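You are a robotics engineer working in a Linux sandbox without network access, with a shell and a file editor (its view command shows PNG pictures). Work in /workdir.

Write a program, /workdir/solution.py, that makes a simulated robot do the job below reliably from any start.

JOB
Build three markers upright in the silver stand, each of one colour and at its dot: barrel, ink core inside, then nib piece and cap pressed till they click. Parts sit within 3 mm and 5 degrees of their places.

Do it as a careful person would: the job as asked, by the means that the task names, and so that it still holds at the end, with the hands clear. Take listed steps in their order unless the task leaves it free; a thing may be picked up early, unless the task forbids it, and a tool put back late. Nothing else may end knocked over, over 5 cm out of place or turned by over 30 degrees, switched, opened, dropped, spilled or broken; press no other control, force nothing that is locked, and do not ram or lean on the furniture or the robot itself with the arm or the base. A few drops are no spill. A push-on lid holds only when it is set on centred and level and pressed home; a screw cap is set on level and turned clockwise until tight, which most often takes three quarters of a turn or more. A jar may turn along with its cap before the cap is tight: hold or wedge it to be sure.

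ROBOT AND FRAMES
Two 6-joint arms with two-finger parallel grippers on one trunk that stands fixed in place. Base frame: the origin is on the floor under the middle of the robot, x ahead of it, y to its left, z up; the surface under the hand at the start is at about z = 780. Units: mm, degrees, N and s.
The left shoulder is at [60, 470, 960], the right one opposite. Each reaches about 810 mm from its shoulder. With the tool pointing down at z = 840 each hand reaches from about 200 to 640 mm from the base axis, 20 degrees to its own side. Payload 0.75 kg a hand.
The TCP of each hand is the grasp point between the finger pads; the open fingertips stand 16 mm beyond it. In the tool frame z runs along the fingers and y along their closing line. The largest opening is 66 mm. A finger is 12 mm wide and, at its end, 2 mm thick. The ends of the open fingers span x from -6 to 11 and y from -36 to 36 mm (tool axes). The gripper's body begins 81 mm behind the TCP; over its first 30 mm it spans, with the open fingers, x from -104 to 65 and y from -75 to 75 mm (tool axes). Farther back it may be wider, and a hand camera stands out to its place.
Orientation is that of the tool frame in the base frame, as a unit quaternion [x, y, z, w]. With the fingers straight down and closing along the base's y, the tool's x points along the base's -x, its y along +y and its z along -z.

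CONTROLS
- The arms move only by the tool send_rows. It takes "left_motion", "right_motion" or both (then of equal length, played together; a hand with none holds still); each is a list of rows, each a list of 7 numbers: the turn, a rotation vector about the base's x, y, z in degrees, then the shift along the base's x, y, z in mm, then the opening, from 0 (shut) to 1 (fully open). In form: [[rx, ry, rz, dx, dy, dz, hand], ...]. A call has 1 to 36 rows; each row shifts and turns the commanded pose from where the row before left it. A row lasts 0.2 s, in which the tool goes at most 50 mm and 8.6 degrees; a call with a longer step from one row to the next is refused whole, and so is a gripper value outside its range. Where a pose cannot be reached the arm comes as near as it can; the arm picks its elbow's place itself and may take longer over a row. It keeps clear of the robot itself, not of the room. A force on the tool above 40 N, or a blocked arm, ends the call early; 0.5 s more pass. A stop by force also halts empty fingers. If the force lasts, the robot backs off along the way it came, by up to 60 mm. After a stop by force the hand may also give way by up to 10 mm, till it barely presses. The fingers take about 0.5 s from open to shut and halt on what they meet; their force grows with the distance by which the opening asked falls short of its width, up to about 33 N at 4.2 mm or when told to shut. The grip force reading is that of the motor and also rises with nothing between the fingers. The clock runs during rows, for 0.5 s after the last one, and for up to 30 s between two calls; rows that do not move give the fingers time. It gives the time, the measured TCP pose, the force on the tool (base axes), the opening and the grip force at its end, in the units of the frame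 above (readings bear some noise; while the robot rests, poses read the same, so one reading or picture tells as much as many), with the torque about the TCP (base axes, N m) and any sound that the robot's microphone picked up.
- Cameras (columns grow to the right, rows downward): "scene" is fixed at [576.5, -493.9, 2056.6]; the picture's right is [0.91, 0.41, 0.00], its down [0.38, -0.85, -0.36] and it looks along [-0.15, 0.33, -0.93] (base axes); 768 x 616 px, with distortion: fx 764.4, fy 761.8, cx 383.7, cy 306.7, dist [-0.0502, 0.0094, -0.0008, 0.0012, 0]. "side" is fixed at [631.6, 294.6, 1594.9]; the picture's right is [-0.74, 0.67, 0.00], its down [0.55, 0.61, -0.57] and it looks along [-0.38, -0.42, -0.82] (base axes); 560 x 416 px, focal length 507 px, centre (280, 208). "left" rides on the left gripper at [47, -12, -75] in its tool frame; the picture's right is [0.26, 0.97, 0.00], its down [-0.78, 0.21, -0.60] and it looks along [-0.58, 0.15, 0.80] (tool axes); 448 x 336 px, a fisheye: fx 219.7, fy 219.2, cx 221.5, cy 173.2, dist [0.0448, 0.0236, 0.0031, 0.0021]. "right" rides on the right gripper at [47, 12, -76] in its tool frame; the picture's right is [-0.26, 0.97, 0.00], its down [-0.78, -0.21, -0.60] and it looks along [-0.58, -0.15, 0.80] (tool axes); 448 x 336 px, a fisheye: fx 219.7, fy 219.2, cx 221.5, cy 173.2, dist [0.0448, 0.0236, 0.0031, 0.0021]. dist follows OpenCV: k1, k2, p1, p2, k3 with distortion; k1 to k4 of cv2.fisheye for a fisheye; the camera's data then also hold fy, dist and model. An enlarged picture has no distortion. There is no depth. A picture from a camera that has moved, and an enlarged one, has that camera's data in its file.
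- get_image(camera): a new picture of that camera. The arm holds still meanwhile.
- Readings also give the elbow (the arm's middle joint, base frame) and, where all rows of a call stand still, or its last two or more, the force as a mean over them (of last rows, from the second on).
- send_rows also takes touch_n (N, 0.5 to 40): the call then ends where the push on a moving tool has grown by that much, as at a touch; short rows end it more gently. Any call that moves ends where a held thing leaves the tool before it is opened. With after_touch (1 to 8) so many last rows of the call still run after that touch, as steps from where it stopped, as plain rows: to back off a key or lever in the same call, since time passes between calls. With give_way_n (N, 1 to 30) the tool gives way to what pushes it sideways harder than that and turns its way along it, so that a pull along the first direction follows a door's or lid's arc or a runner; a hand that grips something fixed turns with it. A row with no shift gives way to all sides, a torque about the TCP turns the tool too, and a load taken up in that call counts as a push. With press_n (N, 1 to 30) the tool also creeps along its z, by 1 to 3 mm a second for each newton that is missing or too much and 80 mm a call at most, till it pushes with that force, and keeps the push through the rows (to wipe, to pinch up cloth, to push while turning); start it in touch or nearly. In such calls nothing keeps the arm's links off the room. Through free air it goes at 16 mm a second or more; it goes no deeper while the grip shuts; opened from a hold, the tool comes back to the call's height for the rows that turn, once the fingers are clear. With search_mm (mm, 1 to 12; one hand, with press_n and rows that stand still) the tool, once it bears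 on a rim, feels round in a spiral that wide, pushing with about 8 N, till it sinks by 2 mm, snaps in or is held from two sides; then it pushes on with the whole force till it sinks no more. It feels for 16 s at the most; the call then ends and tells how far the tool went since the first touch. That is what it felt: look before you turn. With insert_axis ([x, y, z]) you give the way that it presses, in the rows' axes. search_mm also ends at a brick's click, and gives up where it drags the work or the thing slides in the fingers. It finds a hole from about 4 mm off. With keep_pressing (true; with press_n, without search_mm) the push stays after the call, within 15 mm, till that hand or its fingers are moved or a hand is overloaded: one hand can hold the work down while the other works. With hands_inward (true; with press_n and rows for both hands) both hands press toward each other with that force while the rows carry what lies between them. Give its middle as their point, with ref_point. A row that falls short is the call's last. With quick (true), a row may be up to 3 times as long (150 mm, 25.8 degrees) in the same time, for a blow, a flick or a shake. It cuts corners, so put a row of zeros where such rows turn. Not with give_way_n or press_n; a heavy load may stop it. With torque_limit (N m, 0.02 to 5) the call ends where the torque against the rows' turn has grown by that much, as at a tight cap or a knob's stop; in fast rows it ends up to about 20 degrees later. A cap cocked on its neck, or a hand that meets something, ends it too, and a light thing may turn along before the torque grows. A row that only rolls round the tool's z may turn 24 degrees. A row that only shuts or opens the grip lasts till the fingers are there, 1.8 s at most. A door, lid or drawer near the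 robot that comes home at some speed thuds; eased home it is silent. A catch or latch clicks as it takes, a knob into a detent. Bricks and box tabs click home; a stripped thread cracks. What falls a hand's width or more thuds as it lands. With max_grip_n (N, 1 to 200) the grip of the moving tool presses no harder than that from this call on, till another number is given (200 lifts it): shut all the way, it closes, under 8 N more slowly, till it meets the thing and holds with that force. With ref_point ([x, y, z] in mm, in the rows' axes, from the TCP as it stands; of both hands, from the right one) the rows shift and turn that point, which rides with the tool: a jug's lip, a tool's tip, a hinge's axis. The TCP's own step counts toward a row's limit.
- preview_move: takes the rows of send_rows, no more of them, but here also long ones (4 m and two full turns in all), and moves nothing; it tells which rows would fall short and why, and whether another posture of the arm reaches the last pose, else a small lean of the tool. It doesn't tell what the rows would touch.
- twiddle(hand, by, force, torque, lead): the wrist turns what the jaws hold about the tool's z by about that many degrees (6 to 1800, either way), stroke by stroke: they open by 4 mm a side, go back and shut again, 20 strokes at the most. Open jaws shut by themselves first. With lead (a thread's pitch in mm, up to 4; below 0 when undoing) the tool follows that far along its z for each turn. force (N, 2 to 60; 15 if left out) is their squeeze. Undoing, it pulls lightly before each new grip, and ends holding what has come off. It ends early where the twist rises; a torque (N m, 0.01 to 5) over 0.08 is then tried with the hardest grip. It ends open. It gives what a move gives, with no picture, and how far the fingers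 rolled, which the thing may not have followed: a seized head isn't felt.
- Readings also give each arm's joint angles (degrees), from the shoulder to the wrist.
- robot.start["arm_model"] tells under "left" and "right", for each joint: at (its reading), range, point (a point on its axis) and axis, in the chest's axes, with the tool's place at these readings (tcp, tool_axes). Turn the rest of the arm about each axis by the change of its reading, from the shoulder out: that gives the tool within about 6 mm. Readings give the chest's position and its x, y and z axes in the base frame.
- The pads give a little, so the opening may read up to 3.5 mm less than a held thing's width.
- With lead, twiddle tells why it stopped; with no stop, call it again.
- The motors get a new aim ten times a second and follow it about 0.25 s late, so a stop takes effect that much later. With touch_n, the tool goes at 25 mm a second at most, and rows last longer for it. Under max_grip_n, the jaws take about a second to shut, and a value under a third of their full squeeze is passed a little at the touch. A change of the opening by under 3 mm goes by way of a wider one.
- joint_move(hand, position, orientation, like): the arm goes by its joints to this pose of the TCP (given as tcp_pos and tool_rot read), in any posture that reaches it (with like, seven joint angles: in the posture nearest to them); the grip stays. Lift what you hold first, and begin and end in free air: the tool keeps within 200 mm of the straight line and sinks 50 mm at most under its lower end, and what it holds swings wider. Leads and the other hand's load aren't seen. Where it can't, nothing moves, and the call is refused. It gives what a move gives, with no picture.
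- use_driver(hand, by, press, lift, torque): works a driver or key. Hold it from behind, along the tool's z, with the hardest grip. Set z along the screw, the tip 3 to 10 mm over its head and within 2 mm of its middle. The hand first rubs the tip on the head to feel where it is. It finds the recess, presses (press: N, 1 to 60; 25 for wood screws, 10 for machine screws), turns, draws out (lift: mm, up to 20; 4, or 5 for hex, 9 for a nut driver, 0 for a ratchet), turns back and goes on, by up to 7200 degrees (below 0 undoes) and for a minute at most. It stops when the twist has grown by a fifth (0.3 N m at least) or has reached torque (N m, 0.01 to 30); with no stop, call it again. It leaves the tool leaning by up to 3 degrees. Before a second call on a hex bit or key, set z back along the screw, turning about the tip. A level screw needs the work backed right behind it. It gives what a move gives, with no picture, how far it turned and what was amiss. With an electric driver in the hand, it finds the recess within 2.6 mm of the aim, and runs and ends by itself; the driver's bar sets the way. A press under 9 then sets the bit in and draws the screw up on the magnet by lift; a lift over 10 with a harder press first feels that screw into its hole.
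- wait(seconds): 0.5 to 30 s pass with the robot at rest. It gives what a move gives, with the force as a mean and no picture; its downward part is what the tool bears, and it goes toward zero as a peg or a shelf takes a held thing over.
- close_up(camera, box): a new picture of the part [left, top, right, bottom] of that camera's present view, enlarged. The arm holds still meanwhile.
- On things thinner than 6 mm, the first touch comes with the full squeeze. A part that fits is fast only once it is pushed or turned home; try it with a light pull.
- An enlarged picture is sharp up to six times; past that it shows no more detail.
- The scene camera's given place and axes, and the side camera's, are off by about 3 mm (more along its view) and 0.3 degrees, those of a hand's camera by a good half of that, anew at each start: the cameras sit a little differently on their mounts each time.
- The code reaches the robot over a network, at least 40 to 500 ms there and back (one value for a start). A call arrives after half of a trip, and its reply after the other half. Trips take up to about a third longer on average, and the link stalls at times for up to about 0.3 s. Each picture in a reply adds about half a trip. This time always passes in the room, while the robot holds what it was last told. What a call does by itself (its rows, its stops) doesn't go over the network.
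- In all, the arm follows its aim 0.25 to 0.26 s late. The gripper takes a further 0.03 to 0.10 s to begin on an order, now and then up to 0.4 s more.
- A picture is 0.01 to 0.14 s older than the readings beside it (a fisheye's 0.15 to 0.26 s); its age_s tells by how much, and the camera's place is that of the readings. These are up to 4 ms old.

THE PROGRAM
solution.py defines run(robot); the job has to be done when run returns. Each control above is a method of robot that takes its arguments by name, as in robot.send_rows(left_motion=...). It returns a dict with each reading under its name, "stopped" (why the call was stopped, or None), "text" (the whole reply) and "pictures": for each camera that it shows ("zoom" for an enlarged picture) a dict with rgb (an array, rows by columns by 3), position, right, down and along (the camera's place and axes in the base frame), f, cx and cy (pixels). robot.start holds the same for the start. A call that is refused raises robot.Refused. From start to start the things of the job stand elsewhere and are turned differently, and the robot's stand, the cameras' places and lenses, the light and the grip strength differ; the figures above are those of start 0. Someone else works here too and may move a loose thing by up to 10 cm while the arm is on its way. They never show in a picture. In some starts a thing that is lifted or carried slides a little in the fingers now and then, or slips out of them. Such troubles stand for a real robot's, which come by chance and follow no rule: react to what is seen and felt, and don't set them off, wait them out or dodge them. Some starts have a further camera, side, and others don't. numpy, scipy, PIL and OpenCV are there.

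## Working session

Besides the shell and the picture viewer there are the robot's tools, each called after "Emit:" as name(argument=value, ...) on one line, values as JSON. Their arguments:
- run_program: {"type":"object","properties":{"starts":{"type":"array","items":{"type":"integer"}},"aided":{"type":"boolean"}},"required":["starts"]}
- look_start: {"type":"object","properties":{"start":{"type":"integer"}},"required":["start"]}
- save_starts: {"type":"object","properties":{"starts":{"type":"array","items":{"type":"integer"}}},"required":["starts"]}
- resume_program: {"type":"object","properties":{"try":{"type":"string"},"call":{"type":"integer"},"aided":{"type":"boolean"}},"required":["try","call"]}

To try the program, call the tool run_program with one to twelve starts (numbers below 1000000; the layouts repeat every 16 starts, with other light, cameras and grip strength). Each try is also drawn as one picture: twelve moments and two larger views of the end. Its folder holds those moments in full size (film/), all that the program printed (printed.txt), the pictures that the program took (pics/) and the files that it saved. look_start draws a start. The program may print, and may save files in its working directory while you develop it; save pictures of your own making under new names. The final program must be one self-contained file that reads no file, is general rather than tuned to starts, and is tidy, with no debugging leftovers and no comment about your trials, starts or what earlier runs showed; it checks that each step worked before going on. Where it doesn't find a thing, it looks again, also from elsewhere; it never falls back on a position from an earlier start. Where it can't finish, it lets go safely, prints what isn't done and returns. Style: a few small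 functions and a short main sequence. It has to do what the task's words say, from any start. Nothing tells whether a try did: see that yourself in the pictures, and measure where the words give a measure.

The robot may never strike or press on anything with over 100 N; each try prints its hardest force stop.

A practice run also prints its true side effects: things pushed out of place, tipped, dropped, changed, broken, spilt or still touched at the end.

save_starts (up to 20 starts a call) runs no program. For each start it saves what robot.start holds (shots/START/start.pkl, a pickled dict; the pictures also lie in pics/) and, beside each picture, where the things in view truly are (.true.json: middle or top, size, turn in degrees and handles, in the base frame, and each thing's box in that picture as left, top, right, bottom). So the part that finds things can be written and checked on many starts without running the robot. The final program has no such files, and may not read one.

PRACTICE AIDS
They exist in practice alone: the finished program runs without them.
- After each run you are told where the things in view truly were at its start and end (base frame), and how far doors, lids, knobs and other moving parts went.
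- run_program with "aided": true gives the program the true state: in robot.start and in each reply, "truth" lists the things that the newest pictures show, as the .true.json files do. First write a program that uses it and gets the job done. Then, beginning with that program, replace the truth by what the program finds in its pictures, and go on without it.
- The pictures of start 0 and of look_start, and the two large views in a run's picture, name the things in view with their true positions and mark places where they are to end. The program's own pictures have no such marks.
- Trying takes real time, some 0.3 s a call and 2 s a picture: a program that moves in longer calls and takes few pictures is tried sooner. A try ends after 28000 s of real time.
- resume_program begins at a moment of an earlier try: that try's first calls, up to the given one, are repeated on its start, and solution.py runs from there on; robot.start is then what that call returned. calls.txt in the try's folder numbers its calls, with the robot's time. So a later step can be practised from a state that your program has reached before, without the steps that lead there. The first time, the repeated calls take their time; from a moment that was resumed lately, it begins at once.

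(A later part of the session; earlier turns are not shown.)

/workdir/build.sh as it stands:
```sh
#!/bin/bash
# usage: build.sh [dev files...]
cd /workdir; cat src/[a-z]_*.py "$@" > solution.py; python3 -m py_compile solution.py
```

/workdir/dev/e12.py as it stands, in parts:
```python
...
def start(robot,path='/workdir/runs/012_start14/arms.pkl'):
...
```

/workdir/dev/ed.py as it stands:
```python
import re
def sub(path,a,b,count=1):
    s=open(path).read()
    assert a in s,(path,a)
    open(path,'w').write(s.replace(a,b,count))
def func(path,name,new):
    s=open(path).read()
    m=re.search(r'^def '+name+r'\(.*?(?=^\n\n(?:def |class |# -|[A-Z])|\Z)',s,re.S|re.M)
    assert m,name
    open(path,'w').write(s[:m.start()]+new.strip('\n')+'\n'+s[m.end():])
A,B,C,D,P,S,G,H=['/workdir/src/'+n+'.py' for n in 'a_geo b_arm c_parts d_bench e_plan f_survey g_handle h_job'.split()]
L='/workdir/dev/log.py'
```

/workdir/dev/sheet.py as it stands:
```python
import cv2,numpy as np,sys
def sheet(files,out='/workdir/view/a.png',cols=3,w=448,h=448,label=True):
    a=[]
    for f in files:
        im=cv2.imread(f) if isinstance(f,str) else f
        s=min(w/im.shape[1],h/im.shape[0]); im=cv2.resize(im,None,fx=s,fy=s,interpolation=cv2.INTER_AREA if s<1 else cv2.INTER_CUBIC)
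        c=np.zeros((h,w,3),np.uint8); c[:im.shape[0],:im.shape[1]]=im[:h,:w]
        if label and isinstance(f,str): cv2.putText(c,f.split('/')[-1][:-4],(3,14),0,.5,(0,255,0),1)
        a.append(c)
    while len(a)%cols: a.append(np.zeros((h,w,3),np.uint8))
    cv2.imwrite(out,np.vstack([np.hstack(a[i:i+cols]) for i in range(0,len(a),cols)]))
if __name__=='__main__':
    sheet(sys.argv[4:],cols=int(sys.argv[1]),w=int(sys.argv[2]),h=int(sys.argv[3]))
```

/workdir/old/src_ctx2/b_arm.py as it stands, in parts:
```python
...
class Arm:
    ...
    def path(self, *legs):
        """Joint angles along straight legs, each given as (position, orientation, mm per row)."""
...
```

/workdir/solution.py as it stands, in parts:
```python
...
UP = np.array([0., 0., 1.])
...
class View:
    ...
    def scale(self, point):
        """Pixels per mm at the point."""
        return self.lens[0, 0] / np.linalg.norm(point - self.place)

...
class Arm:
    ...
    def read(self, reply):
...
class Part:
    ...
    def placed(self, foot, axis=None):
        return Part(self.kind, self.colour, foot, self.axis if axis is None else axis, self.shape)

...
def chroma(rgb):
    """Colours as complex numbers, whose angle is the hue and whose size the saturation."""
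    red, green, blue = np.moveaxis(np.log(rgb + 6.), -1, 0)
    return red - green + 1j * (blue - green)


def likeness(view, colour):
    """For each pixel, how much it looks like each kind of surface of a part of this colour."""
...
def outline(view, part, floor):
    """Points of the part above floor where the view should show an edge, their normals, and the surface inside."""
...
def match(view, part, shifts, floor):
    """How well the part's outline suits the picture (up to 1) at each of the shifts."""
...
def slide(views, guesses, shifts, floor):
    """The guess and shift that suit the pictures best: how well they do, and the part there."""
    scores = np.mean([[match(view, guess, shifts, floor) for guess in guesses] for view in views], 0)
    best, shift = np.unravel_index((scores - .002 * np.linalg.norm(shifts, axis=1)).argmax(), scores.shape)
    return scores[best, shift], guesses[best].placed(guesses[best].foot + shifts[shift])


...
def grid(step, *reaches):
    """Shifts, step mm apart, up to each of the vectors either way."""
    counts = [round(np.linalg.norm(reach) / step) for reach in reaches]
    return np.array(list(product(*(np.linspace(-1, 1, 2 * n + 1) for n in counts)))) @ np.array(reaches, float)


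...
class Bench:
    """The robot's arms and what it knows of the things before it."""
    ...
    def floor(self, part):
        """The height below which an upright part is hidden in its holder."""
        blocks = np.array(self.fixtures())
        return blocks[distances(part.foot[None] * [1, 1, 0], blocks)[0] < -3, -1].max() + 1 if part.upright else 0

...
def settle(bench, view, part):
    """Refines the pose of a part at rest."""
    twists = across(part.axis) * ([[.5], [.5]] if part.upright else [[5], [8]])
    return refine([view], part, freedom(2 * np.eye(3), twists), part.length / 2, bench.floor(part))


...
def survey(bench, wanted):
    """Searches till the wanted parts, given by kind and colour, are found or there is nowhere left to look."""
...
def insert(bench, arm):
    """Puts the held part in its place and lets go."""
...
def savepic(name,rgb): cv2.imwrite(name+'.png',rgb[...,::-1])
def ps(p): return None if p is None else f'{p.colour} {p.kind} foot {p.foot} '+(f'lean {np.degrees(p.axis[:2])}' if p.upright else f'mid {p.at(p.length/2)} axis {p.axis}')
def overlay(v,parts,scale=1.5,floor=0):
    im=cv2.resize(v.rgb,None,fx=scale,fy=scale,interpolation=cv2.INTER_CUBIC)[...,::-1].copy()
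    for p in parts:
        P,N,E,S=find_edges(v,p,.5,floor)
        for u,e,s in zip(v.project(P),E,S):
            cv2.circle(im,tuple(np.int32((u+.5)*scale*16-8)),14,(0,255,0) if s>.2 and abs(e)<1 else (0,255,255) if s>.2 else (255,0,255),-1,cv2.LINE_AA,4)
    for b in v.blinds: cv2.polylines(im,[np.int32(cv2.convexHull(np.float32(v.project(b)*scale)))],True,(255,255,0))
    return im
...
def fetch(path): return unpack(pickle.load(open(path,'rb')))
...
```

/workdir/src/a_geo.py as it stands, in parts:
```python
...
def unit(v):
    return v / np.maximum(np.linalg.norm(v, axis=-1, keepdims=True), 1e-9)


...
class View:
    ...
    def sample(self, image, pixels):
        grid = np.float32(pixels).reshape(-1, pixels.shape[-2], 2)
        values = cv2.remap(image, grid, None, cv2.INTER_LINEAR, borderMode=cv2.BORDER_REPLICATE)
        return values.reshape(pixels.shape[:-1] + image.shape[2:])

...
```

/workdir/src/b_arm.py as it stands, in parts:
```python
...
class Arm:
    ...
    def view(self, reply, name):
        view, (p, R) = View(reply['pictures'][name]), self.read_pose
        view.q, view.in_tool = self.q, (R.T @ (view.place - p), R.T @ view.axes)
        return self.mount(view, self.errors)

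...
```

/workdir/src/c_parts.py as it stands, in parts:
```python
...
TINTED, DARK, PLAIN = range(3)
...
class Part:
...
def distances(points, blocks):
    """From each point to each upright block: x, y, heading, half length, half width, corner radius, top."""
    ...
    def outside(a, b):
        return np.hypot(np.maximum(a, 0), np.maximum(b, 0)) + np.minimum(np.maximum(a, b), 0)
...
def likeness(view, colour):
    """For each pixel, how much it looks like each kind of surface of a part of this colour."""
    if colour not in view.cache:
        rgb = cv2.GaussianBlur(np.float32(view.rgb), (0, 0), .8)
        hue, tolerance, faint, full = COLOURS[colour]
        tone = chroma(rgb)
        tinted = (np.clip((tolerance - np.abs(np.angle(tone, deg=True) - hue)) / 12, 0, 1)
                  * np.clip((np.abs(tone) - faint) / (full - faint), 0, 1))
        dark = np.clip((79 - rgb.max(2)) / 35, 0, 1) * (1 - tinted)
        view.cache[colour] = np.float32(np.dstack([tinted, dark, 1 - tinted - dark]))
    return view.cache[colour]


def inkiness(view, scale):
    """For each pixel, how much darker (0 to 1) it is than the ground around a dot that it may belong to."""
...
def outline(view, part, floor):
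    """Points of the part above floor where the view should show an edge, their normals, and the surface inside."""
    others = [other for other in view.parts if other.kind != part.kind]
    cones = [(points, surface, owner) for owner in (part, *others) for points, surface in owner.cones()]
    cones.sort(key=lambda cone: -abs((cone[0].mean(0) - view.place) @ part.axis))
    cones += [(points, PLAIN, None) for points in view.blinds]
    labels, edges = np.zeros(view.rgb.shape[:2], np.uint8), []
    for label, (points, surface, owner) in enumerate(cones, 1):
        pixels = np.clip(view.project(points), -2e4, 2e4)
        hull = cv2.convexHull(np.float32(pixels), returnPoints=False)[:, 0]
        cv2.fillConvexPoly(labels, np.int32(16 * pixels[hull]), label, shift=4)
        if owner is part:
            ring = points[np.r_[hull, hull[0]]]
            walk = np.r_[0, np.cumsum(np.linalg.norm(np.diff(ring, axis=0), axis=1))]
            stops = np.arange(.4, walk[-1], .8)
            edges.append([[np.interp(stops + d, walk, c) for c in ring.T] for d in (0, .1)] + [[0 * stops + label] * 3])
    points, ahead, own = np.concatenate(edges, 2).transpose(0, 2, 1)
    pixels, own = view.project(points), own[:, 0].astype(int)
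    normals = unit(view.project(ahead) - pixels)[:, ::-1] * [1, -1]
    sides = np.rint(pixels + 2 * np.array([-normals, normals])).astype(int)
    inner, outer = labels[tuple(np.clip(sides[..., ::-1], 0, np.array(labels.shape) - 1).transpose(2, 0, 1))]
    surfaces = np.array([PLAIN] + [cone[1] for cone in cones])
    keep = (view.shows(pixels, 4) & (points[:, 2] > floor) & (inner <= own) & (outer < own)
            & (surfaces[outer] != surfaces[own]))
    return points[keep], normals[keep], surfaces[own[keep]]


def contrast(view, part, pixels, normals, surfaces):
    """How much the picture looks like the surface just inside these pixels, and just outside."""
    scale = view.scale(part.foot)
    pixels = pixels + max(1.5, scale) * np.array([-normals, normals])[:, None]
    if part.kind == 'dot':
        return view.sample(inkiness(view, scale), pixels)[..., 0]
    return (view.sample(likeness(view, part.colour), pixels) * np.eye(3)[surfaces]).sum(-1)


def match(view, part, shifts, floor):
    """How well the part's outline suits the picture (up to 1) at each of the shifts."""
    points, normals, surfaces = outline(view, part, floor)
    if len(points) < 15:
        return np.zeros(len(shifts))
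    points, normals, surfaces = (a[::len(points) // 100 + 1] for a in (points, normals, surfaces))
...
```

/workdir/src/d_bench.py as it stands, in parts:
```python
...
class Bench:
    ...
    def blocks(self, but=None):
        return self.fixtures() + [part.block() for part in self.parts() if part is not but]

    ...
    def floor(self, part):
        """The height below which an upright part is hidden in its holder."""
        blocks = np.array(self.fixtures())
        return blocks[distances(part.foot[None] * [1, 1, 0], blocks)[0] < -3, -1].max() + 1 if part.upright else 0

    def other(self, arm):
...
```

View /workdir/view/a.png

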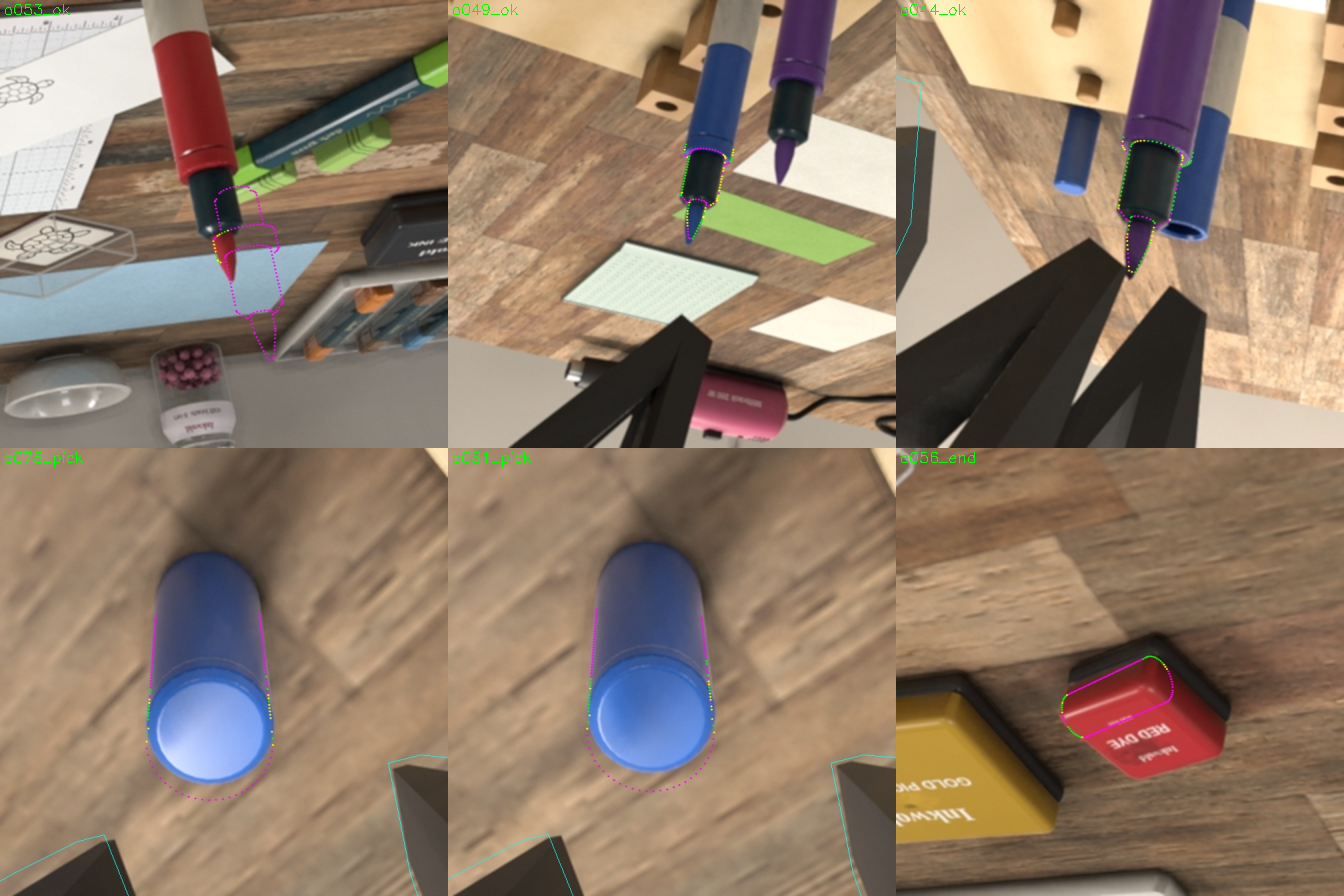

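```bash
cd /workdir && W=260 ./lg 037 | sed -n '/t749 r955. PICK/,/t813/p' | grep -v step; cat > dev/t1.py <<'EOF'
import sys; sys.path.insert(0,'/workdir'); import os
exec(open('/workdir/solution.py').read()); os.chdir('/workdir/view')
for n in ('078_pick','081_pick'):
    (fits,)=fetch(f'/workdir/runs/037_start15/f{n}.pkl')
    (s,p),vs,start,fr,pv,floor=fits[0]; v=vs[0]
    print(n,s,ps(p),ps(start),floor, v.place, v.scale(p.foot))
    g=grid(1,10*X,10*Y); m=match(v,start,g,floor); print(m.max(), g[m.argmax()], m[len(g)//2])
    P,N,S=outline(v,start,floor); print(len(P),P[:,2].min(),P[:,2].max())
    savepic(n+'_l',np.uint8(255*likeness(v,'blue'))); cv2.imwrite(n+'_s.png',overlay(v,[start],floor=floor))
(fits,)=fetch(f'/workdir/runs/037_start15/f053_ok.pkl')
(s,p),vs,start,fr,pv,floor=fits[0]; v=vs[0]
print(s,ps(p),ps(start),floor,v.place,[ps(x) for x in v.parts])
savepic('ok_l',np.uint8(255*likeness(v,'red'))); cv2.imwrite('ok_s.png',overlay(v,[start.placed(start.foot+3*UP)],floor=floor))
EOF
python3 dev/t1.py; python3 dev/sheet.py 3 448 448 view/078_pick_l.png view/078_pick_s.png view/081_pick_s.png view/ok_l.png view/ok_s.png runs/037_start15/o052_m0.jpg
```

```text
[295 t749 r955] PICK left cost 8.8 red nib foot [413.7 180.18 785.36] mid [413.45 163.03 792.27] axis [-.01 -.93 .37] grasp tilt 60 TRUE [417.0, 162.0, 790.0] tilt 72
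[298 t761 r965] fit 050 pick .72 red nib foot [414.09 179.71 786.67] mid [414.19 162.64 793.79] axis [.01 -.92 .38] moved [-.61 -.47 1.31] TRUE [417.0, 162.0, 790.0] tilt 72
[301 t768 r972] line_up 2 calls; off [2.73 -2.36 8.69] q [44.34 40.61 77.42 -8.31 68.79 -44.92]
[302 t770 r977] lower 1 calls; left 5.1 at [416.27 155.02 802.15] push 8.1
[303 t772 r980] lower 1 calls; left 5.1 at [416.16 155. 802.16] push 7.2
[304 t774 r984] lower 1 calls; left 5.1 at [416.16 154.99 802.13] push 7.3
[306 t778 r990] picked left p [415.61 151.32 835.43] q [44.34 38.59 76.49 -8.19 72.19 -45.6] aim-q [-.16 -1.21 -.89 .03 .61 .19] gap 7.9 push .3
[308 t794 r1009] watcher [299.03 -106.33 963.2] sight [.89 .26 -.37] own [.12 -.88 -.45] holder q [39.36 43.22 63.92 62.08 50.29 -87.2]
[310 t794 r1013] fit 051 m1 .70 red barrel foot [471.17 -51.9 796.47] lean [-1. -.65] moved [.05 .48 .08] TRUE [473.0, -45.0, 847.0] tilt 0
[310 t794 r1013] fit 051 m1 .61 red nib foot [470.96 -47.62 913.24] lean [-.2 -2.5] moved [.34 -.23 .15] TRUE [474.0, -42.0, 934.0] tilt 6
[310 t794 r1013] own sees [.68 -8.14 -.63] watcher shift [1.42 -8.69 -2.74] score .61 in-hand change [.07 2.34 5.5] twist [-.09 2.58 .16]
[311 t797 r1017] line_up 1 calls; off [.74 -.41 6.56] q [39.32 44.63 65.07 67.6 49.58 -92.42]
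[312 t800 r1022] lower 1 calls; left .7 at [469.81 -53.39 892.16] push 1.2
[314 t800 r1026] fit 052 m0 .59 red nib foot [469.58 -52.76 889.08] lean [.89 -.79] moved [.29 .62 -1.09] TRUE [473.0, -46.0, 910.0] tilt 4
[314 t800 r1026] check score .59 in-hand change [3.03 -.2 .87] twist [.13 .59 -.26]
[314 t800 r1026] entered [469.42 -53.04 896.45]
[316 t804 r1034] ! send_rows heard: snap
[317 t806 r1038] press 2 calls; clicked 1 off [-.15 -1.91 3.35] push -.7
[317 t806 r1038] seated True off [-.15 -1.91 -6.65] push -.7
[319 t810 r1043] DONE red nib TRUE [473.0, -45.0, 907.0] tilt 0
[320 t810 r1044] fit 053 ok .15 red nib foot [469.63 -47.59 905.] lean [0. 0.] moved [.88 -2.72 21.] TRUE [473.0, -45.0, 907.0] tilt 0
[320 t810 r1044] TROUBLE in confirm : the red nib is not in its place
[322 t813 r1046] recovered
078_pick 0.2981758037597804 blue cap foot [ 384.51 -384.13  779.77] lean [-0.08  0.29] blue cap foot [ 387.3  -386.98  779.83] lean [-0.07  0.22] 781.0 [ 345.94 -343.93  915.26] 6.873243809967641
0.5445716284491398 [0. 0. 0.] 0.5445716284491398
108 781.3608759078678 813.6535387387162
081_pick 0.34559429450979773 blue cap foot [ 384.44 -383.96  779.75] lean [-0.1   0.32] blue cap foot [ 388.78 -386.83  779.98] lean [-0.08  0.26] 781.0 [ 340.9  -351.87  914.53] 6.865176776586687
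0.46475745653206446 [0. 0. 0.] 0.46475745653206446
106 781.0433908121694 813.8079562077876
0.15371977436927053 red nib foot [469.63 -47.59 905.  ] lean [0. 0.] red nib foot [468.75 -44.88 884.  ] lean [0. 0.] 898.0 [ 218.71 -125.86  997.42] ['red barrel foot [468.75 -44.88 797.  ] lean [0. 0.]']
```

View /workdir/view/a.png

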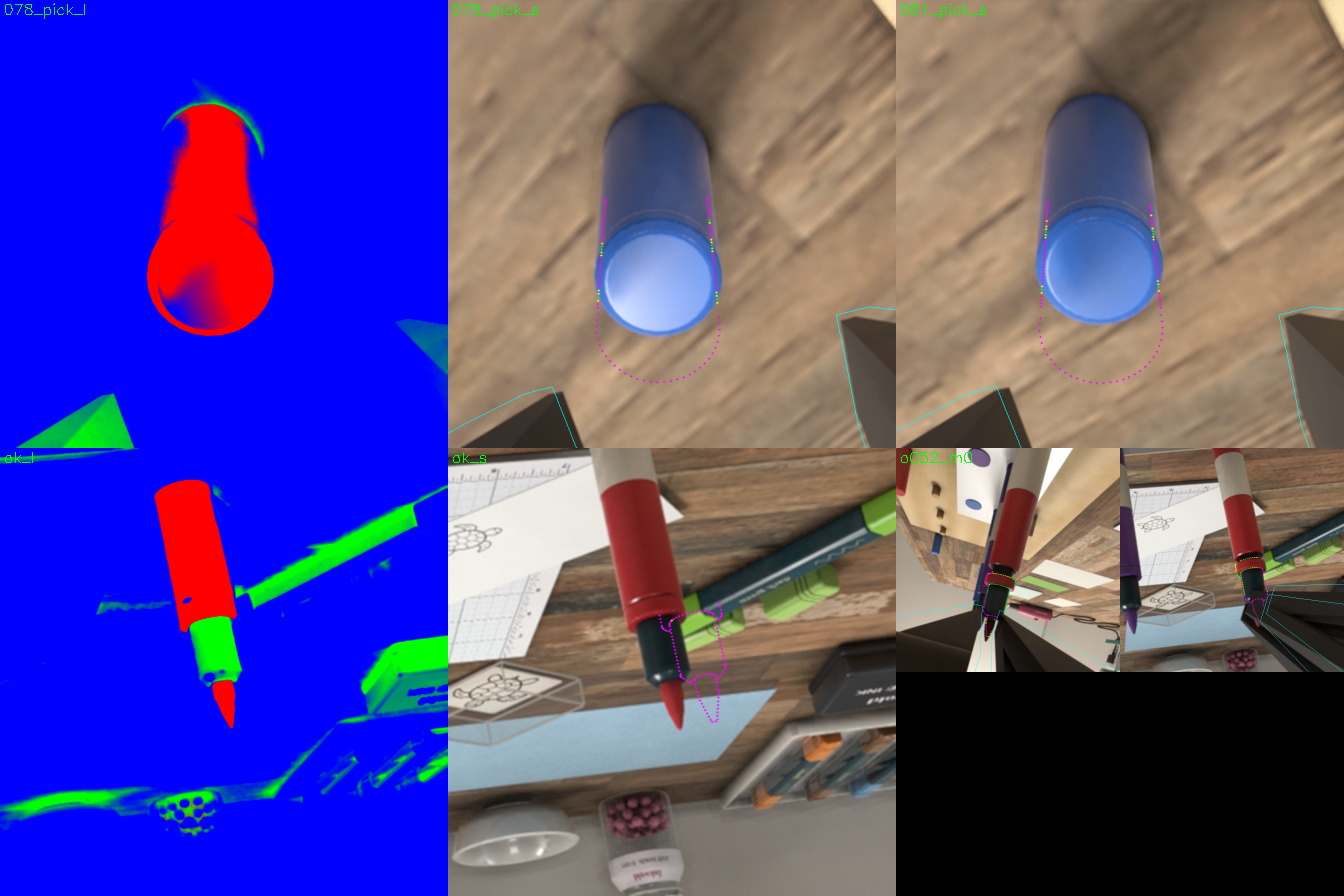

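```bash
cd /workdir && cat > dev/t2.py <<'EOF'
# regression of single-view fits (pick and id) from logged runs
import sys,glob,os
exec(open('/workdir/solution.py').read())
rng=np.random.default_rng(0)
class B:
    pass
for run in sys.argv[1:]:
    d=glob.glob(f'/workdir/runs/{run}*')[0]
    st=fetch(sorted(glob.glob(d+'/state*.pkl'))[0])[0]
    b=Bench.__new__(Bench); b.__dict__.update(st)
    for f in sorted(glob.glob(d+'/f*_pick.pkl')+glob.glob(d+'/f*_id.pkl')):
        (fits,)=fetch(f); (s,p),vs,start,fr,pv,floor=fits[0]; v=vs[0]
        out=[]
        for k in range(3):
            g=p.placed(p.foot+np.r_[rng.uniform(-5,5,2),0])
            s0,q=slide([v],[g],grid(1,10*X,10*Y),b.floor(g)); s1,q=settle(b,v,q); out.append((s0,s1,q))
        far=max(np.linalg.norm(o[2].foot-out[0][2].foot) for o in out)
        print(os.path.basename(f)[:-4],p.colour,p.kind,'' if p.upright else 'lying','old %.2f'%s,'slide %.2f new'%out[0][0],' '.join('%.2f'%o[1] for o in out),'moved',np.round(out[0][2].foot-p.foot,1),'spread %.1f'%far)
EOF
python3 dev/t2.py 034 037 > view/t2_old.txt; cat view/t2_old.txt | cut -c1-110 | awk 'NR%1==0' | head -70
```

```text
f002_id blue cap lying old 0.96 slide 0.98 new 0.96 0.96 0.95 moved [-0.3 -0.   0.4] spread 0.0
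f003_id purple cap lying old 1.00 slide 1.00 new 1.00 1.00 1.00 moved [-0.6 -0.6  1.1] spread 0.1
f004_id red core  old 1.00 slide 1.00 new 1.00 1.00 1.00 moved [-0.3 -0.1  0.3] spread 0.2
f005_id blue core  old 1.00 slide 1.00 new 1.00 1.00 1.00 moved [-0.3 -0.1  0.3] spread 0.1
f006_id purple core  old 1.00 slide 1.00 new 1.00 1.00 1.00 moved [-0.4 -0.2  0.4] spread 0.1
f007_id blue barrel  old 0.55 slide 0.56 new 0.56 0.56 0.56 moved [0.1 0.  0.1] spread 0.1
f008_id red cap  old 0.79 slide 0.77 new 0.79 0.80 0.80 moved [ 0.   0.  -0.1] spread 0.6
f009_id purple nib  old 0.84 slide 0.84 new 0.85 0.84 0.85 moved [ 0.1 -0.  -0.2] spread 0.1
f010_id purple barrel  old 0.97 slide 0.99 new 0.96 0.96 0.96 moved [-0.2  0.2 -0.1] spread 0.0
f011_id red barrel  old 0.96 slide 0.94 new 0.96 0.96 0.96 moved [-0.1  0.1 -0.2] spread 0.1
f012_id blue nib  old 0.77 slide 0.78 new 0.78 0.78 0.77 moved [-0.1  0.2  0.2] spread 0.2
f013_id red nib  old 0.82 slide 0.82 new 0.82 0.82 0.81 moved [0.  0.1 0. ] spread 0.6
f022_pick blue barrel  old 0.47 slide 0.39 new 0.47 0.47 0.47 moved [0.  0.  0.1] spread 0.0
f026_pick red barrel  old 0.80 slide 0.75 new 0.81 0.80 0.79 moved [ 0.2 -0.2  0.1] spread 0.2
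f030_pick purple barrel  old 0.82 slide 0.80 new 0.83 0.83 0.83 moved [ 0.1  0.  -0.1] spread 0.0
f035_pick blue core  old 1.00 slide 1.00 new 1.00 1.00 1.00 moved [0.1 0.  0.1] spread 0.0
f039_pick purple core  old 1.00 slide 1.00 new 1.00 1.00 1.00 moved [0.1 0.  0.1] spread 0.0
f043_pick red core  old 1.00 slide 1.00 new 1.00 1.00 1.00 moved [0.1 0.  0. ] spread 0.0
f047_pick purple nib  old 0.84 slide 0.83 new 0.84 0.84 0.84 moved [ 0.   0.  -0.1] spread 0.0
f051_pick blue nib  old 0.69 slide 0.73 new 0.70 0.69 0.69 moved [ 0.1  0.1 -0.4] spread 0.0
f056_pick red nib  old 0.71 slide 0.76 new 0.71 0.71 0.70 moved [ 0.1  0.1 -0.3] spread 0.1
f060_pick red cap  old 0.52 slide 0.58 new 0.52 0.52 0.51 moved [-0.1 -0.   0.2] spread 0.2
f068_pick blue cap lying old 1.00 slide 0.98 new 0.97 0.98 0.97 moved [ 0.1 -0.1  0.8] spread 0.0
f072_pick purple cap lying old 0.98 slide 0.95 new 0.98 0.98 0.98 moved [ 0. -0. -0.] spread 0.1
f002_id purple cap  old 1.00 slide 1.00 new 1.00 1.00 1.00 moved [-0.3 -0.2  0.5] spread 0.1
f003_id blue cap  old 1.00 slide 0.99 new 1.00 1.00 1.00 moved [ 0. -0. -0.] spread 0.4
f004_id red cap  old 0.78 slide 0.83 new 0.80 0.79 0.80 moved [ 0.5  0.5 -0.8] spread 0.6
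f005_id purple core  old 1.00 slide 1.00 new 1.00 1.00 1.00 moved [-0.5 -0.2  0.5] spread 0.4
f006_id red core  old 1.00 slide 1.00 new 1.00 1.00 1.00 moved [0. 0. 0.] spread 0.2
f007_id blue core  old 1.00 slide 1.00 new 1.00 1.00 1.00 moved [-0.  -0.   0.1] spread 0.4
f008_id purple barrel  old 0.97 slide 0.99 new 0.97 0.97 0.97 moved [-0.1  0.1 -0.1] spread 0.2
f009_id red barrel  old 0.95 slide 0.97 new 0.97 0.97 0.97 moved [-0.2  0.2 -0.1] spread 0.1
f010_id blue barrel  old 0.85 slide 0.84 new 0.85 0.85 0.85 moved [-0.1  0.2  0. ] spread 0.1
f011_id blue nib  old 0.74 slide 0.70 new 0.73 0.74 0.73 moved [-0.1  0.   0. ] spread 0.1
f012_id purple nib  old 0.92 slide 0.88 new 0.92 0.92 0.92 moved [-0.1  0.1  0.1] spread 0.2
f013_id red nib lying old 0.75 slide 0.73 new 0.73 0.73 0.71 moved [ 1.  -1.  -1.4] spread 0.1
f014_pick red barrel  old 0.87 slide 0.81 new 0.86 0.86 0.86 moved [-0.1 -0.1 -0.1] spread 0.0
f019_pick blue barrel  old 0.58 slide 0.57 new 0.58 0.58 0.58 moved [ 0.1 -0.2 -0.1] spread 0.1
f023_pick purple barrel  old 0.80 slide 0.76 new 0.80 0.80 0.80 moved [ 0.2  0.3 -0. ] spread 0.2
f029_pick blue core  old 1.00 slide 1.00 new 1.00 1.00 1.00 moved [ 0.1  0.  -0. ] spread 0.0
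f033_pick purple core  old 1.00 slide 0.98 new 1.00 1.00 1.00 moved [-0. -0. -0.] spread 0.0
f037_pick red core  old 1.00 slide 1.00 new 1.00 1.00 1.00 moved [ 0.1 -0.1 -0.1] spread 0.0
f041_pick purple nib  old 0.78 slide 0.77 new 0.79 0.78 0.78 moved [-0. -0. -0.] spread 0.0
f045_pick blue nib  old 0.70 slide 0.70 new 0.70 0.70 0.70 moved [-0.  -0.   0.1] spread 0.1
f050_pick red nib lying old 0.72 slide 0.73 new 0.71 0.73 0.71 moved [ 0.  -0.2 -0.3] spread 0.3
f057_id red cap lying old 0.53 slide 0.56 new 0.53 0.53 0.51 moved [-0.4 -0.1  0.4] spread 0.8
f059_id red cap  old 0.89 slide 0.92 new 0.89 0.89 0.89 moved [ 0.4  0.5 -0.6] spread 0.5
f062_id red cap lying old 0.51 slide 0.51 new 0.49 0.49 0.52 moved [-0.6 -0.   0.5] spread 3.6
f064_id red cap  old 0.89 slide 0.86 new 0.89 0.89 0.89 moved [ 0.5  0.5 -0.7] spread 0.2
f067_id red cap lying old 0.52 slide 0.52 new 0.51 0.53 0.53 moved [ 1.  -1.7 -0.3] spread 2.4
f069_id red cap  old 0.89 slide 0.91 new 0.90 0.90 0.89 moved [ 0.6  0.5 -0.8] spread 0.0
f072_id red cap lying old 0.52 slide 0.54 new 0.53 0.53 0.53 moved [-0.1 -0.1  0. ] spread 0.6
f074_id red cap  old 0.89 slide 0.91 new 0.90 0.90 0.90 moved [ 0.6  0.6 -0.8] spread 0.2
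f077_id red cap lying old 0.53 slide 0.54 new 0.50 0.52 0.51 moved [-0.1  0.3  0. ] spread 0.4
f078_pick blue cap  old 0.30 slide 0.52 new 0.31 0.37 0.31 moved [-0.1  0.1 -0.3] spread 0.9
f080_id blue cap  old 1.00 slide 0.89 new 1.00 1.00 1.00 moved [ 0.2  0.  -0.2] spread 1.0
f081_pick blue cap  old 0.35 slide 0.47 new 0.43 0.37 0.37 moved [-0.1  0.1 -2.1] spread 0.5
f085_pick purple cap  old 0.98 slide 1.00 new 0.98 0.98 0.98 moved [ 0.1 -0.1 -0.1] spread 0.0
```

```bash
cd /workdir
cat > dev/t1.py <<'EOF'
import sys,glob; import os
exec(open('/workdir/solution.py').read()); os.chdir('/workdir/view')
for i,(r,n) in enumerate((('034','022_pick'),('034','060_pick'),('034','007_id'))):
    (fits,)=fetch(glob.glob(f'/workdir/runs/{r}*/f{n}.pkl')[0])
    (s,p),vs,start,fr,pv,floor=fits[0]; v=vs[0]
    savepic(f'l{i}',np.uint8(255*likeness(v,p.colour))); cv2.imwrite(f's{i}.png',overlay(v,[p],floor=floor))
(fits,)=fetch(f'/workdir/runs/037_start15/f078_pick.pkl'); v=fits[0][1][0]
row=cv2.GaussianBlur(np.float32(v.rgb),(0,0),.8)[170]
for x in range(140,205,4): t=chroma(row[x]); print(x,row[x].round(),np.round(t,2),round(np.angle(t,deg=True)))
EOF
python3 dev/t1.py; python3 dev/sheet.py 3 448 448 view/s0.png view/s1.png view/s2.png view/l0.png view/l1.png view/l2.png
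```

```text
140 [160. 133. 108.] (0.18-0.2j) -47
144 [153. 126. 101.] (0.19-0.2j) -47
148 [151. 125. 101.] (0.18-0.21j) -48
152 [140. 117. 103.] (0.17-0.12j) -37
156 [112. 101. 112.] (0.1+0.1j) 45
160 [ 94.  89. 107.] (0.05+0.18j) 75
164 [ 82.  81. 103.] (0.01+0.22j) 87
168 [ 75.  76. 102.] (-0.01+0.27j) 93
172 [ 72.  74. 102.] (-0.03+0.3j) 95
176 [ 67.  72. 101.] (-0.06+0.32j) 101
180 [ 64.  70. 100.] (-0.07+0.34j) 102
184 [ 62.  70. 103.] (-0.11+0.36j) 107
188 [ 60.  69. 103.] (-0.13+0.38j) 109
192 [ 58.  68. 105.] (-0.14+0.41j) 109
196 [ 56.  68. 105.] (-0.17+0.4j) 113
200 [ 55.  68. 106.] (-0.19+0.42j) 114
204 [ 54.  69. 109.] (-0.21+0.43j) 116
```

View /workdir/view/a.png

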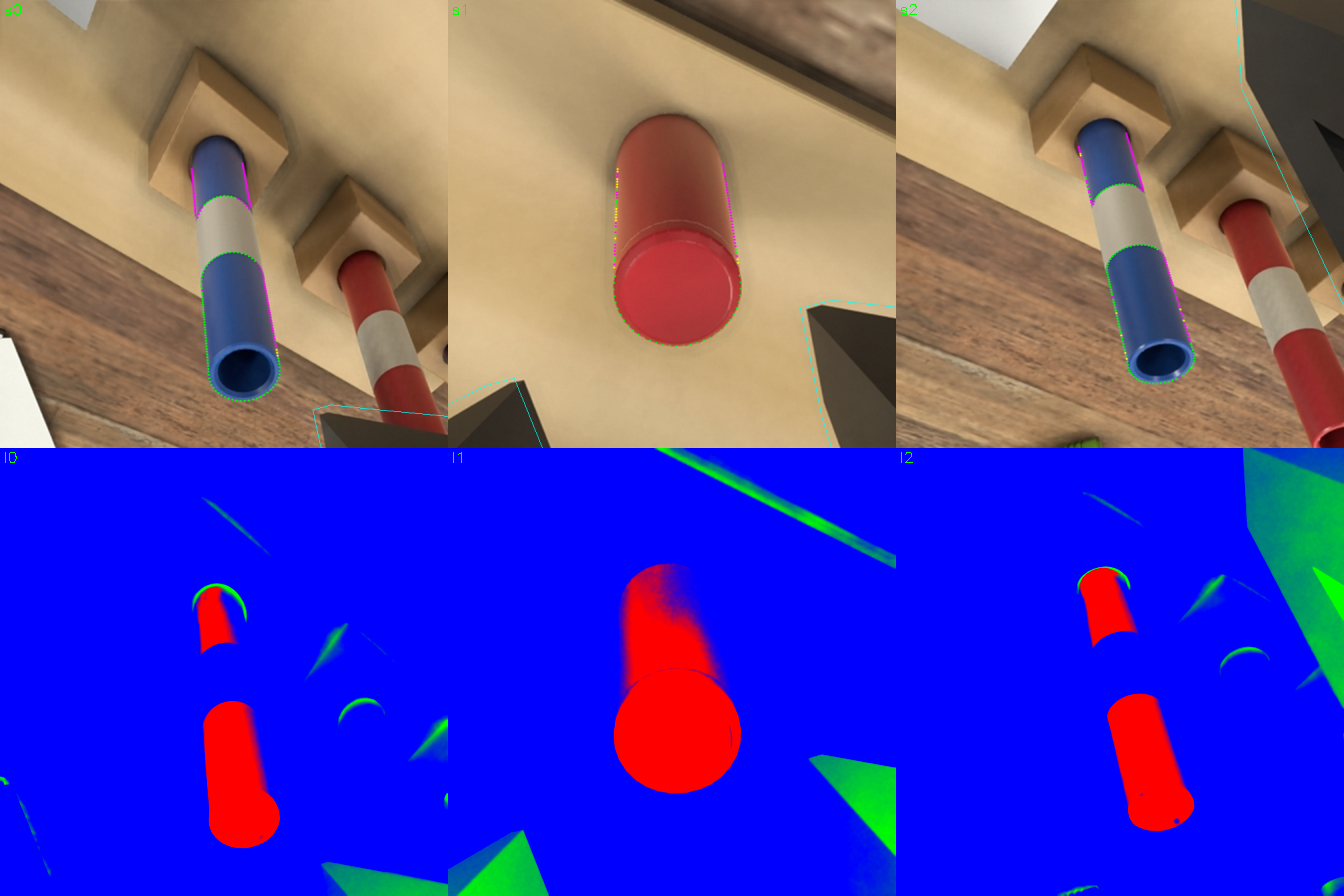

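```bash
cd /workdir && cp -r src old/src_ctx6a && cat > /tmp/e.py <<'EOF'
exec(open('dev/ed.py').read())
sub(C,'''    """For each pixel, how much it looks like each kind of surface of a part of this colour."""''','''    """For each pixel, how much it looks like each kind of surface of a part of this colour, and its hue's share."""''')
sub(C,'''        view.cache[colour] = np.float32(np.dstack([tinted, dark, 1 - tinted - dark]))''','''        share = (tone * np.exp(-1j * np.radians(hue))).real
        view.cache[colour] = np.float32(np.dstack([tinted, dark, 1 - tinted - dark, share]))''')
func(C,'contrast','''def contrast(view, part, pixels, normals, surfaces):
    """How much the picture looks like the surface just inside these pixels, and just outside.

    A glossy side mirrors the ground: at its edge the part's colour shows only as a shift against the ground's.
    """
    scale = view.scale(part.foot)
    pixels = np.array([pixels + out * normals for out in (-max(1.5, scale), max(1.5, scale), -.8 * part.radius * scale)])
    if part.kind == 'dot':
        return view.sample(inkiness(view, scale), pixels[:2])[..., 0]
    inner, outer, deep = view.sample(likeness(view, part.colour), pixels)
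    shift = np.clip((inner[..., -1] - outer[..., -1]) / .3, 0, 1)
    inner[..., TINTED] = np.maximum(inner[..., TINTED], shift * deep[..., TINTED])
    return [(side * np.eye(4)[surfaces]).sum(-1) for side in (inner, outer)]
''')
sub(C,'''            ring = points[np.r_[hull, hull[0]]]
            walk = np.r_[0, np.cumsum(np.linalg.norm(np.diff(ring, axis=0), axis=1))]
''','''            ring = points[np.r_[hull, hull[0]]]
            strides = np.cross(np.diff(ring, axis=0), unit(ring.mean(0) - view.place))
            walk = np.r_[0, np.cumsum(np.linalg.norm(strides, axis=1))]
''')
sub(D,'''        return blocks[distances(part.foot[None] * [1, 1, 0], blocks)[0] < -3, -1].max() + 1 if part.upright else 0
''','''        top = blocks[distances(part.foot[None] * [1, 1, 0], blocks)[0] < -3, -1].max()
        return top + 1 if part.upright and top > part.foot[2] + 6 else 0
''')
EOF
python3 /tmp/e.py && ./build.sh dev/log.py && python3 dev/t2.py 034 037 > view/t2_new.txt; cut -c1-110 view/t2_new.txt | grep -v 'old 1.00 slide 1.00 new 1.00 1.00 1.00'
```

```text
f002_id blue cap lying old 0.96 slide 1.00 new 1.00 1.00 1.00 moved [-1.5 -0.2  1.6] spread 0.3
f007_id blue barrel  old 0.55 slide 0.95 new 0.95 0.95 0.95 moved [0.1 0.  0.2] spread 0.0
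f008_id red cap  old 0.79 slide 1.00 new 1.00 1.00 1.00 moved [ 0.4  0.1 -0.4] spread 0.1
f009_id purple nib  old 0.84 slide 0.85 new 0.86 0.86 0.86 moved [-0.   0.  -0.1] spread 0.1
f010_id purple barrel  old 0.97 slide 0.99 new 0.98 0.98 0.98 moved [-0.2  0.2 -0. ] spread 0.0
f011_id red barrel  old 0.96 slide 0.98 new 0.98 0.98 0.98 moved [-0.1  0.2 -0.1] spread 0.0
f012_id blue nib  old 0.77 slide 0.80 new 0.80 0.80 0.80 moved [-0.3  0.5  0.4] spread 0.2
f013_id red nib  old 0.82 slide 0.82 new 0.83 0.83 0.83 moved [ 0.1 -0.1 -0.2] spread 0.2
f022_pick blue barrel  old 0.47 slide 0.82 new 0.84 0.84 0.84 moved [-0.1  0.1  0.3] spread 0.0
f026_pick red barrel  old 0.80 slide 0.89 new 0.95 0.95 0.95 moved [-0.  -0.   0.1] spread 0.0
f030_pick purple barrel  old 0.82 slide 0.95 new 0.96 0.97 0.96 moved [ 0.2 -0.2 -0.1] spread 0.0
f047_pick purple nib  old 0.84 slide 0.84 new 0.77 0.77 0.77 moved [ 0.   0.  -0.2] spread 0.0
f051_pick blue nib  old 0.69 slide 0.71 new 0.68 0.68 0.68 moved [ 0.1  0.1 -0.3] spread 0.1
f056_pick red nib  old 0.71 slide 0.76 new 0.71 0.72 0.72 moved [ 0.1  0.1 -0.4] spread 0.1
f060_pick red cap  old 0.52 slide 0.90 new 0.88 0.87 0.87 moved [ 0.3 -0.1 -0.2] spread 0.0
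f072_pick purple cap lying old 0.98 slide 0.99 new 1.00 1.00 1.00 moved [-0.2 -0.1 -0.6] spread 0.4
f004_id red cap  old 0.78 slide 1.00 new 1.00 1.00 1.00 moved [-0.1 -0.4  0.1] spread 0.1
f008_id purple barrel  old 0.97 slide 0.99 new 0.98 0.98 0.98 moved [-0.3  0.3  0.1] spread 0.0
f009_id red barrel  old 0.95 slide 0.99 new 0.98 0.98 0.98 moved [-0.3  0.4  0.1] spread 0.0
f010_id blue barrel  old 0.85 slide 1.00 new 0.97 0.97 0.97 moved [-0.2  0.2  0.1] spread 0.1
f011_id blue nib  old 0.74 slide 0.72 new 0.74 0.75 0.75 moved [ 0.   0.  -0.1] spread 0.2
f012_id purple nib  old 0.92 slide 0.90 new 0.92 0.92 0.92 moved [-0.3  0.4  0.3] spread 0.4
f013_id red nib lying old 0.75 slide 0.72 new 0.73 0.71 0.73 moved [ 0.9 -1.  -1.3] spread 0.1
f014_pick red barrel  old 0.87 slide 0.95 new 0.95 0.95 0.95 moved [-0.2 -0.2  0. ] spread 0.0
f019_pick blue barrel  old 0.58 slide 0.96 new 0.94 0.94 0.94 moved [ 0.2 -0.2 -0. ] spread 0.0
f023_pick purple barrel  old 0.80 slide 0.90 new 0.93 0.93 0.93 moved [ 1.   0.2 -0. ] spread 0.0
f033_pick purple core  old 1.00 slide 0.99 new 1.00 1.00 1.00 moved [-0.  0.  0.] spread 0.1
f041_pick purple nib  old 0.78 slide 0.79 new 0.82 0.82 0.82 moved [ 0.  -0.  -0.1] spread 0.1
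f045_pick blue nib  old 0.70 slide 0.75 new 0.74 0.74 0.74 moved [ 0.  -0.1  0.1] spread 0.1
f050_pick red nib lying old 0.72 slide 0.76 new 0.79 0.78 0.77 moved [-0.1  0.4  1. ] spread 1.2
f057_id red cap lying old 0.53 slide 0.56 new 0.55 0.55 0.55 moved [ 0.2 -0.1 -0.2] spread 3.7
f059_id red cap  old 0.89 slide 1.00 new 1.00 1.00 1.00 moved [-0.7 -0.8  0.8] spread 0.0
f062_id red cap lying old 0.51 slide 0.56 new 0.54 0.53 0.54 moved [ 0.2  3.3 -0.7] spread 0.6
f064_id red cap  old 0.89 slide 1.00 new 1.00 1.00 1.00 moved [-0.6 -0.7  0.6] spread 0.3
f067_id red cap lying old 0.52 slide 0.53 new 0.53 0.53 0.53 moved [ 0.8  0.5 -0.7] spread 0.2
f069_id red cap  old 0.89 slide 1.00 new 1.00 1.00 1.00 moved [-0.7 -0.8  0.8] spread 0.1
f072_id red cap lying old 0.52 slide 0.57 new 0.53 0.55 0.55 moved [-0.1 -0.2  0. ] spread 0.4
f074_id red cap  old 0.89 slide 1.00 new 1.00 1.00 1.00 moved [-0.6 -0.7  0.6] spread 0.2
f077_id red cap lying old 0.53 slide 0.56 new 0.54 0.55 0.54 moved [-0.5 -0.1  0.3] spread 3.2
f078_pick blue cap  old 0.30 slide 1.00 new 0.96 0.96 0.96 moved [-1.2  1.2 -0.9] spread 0.0
f081_pick blue cap  old 0.35 slide 0.99 new 1.00 1.00 1.00 moved [-1.4  1.1 -1.3] spread 0.1
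f085_pick purple cap  old 0.98 slide 1.00 new 1.00 1.00 1.00 moved [-0.2 -0.1  0.1] spread 0.0
```

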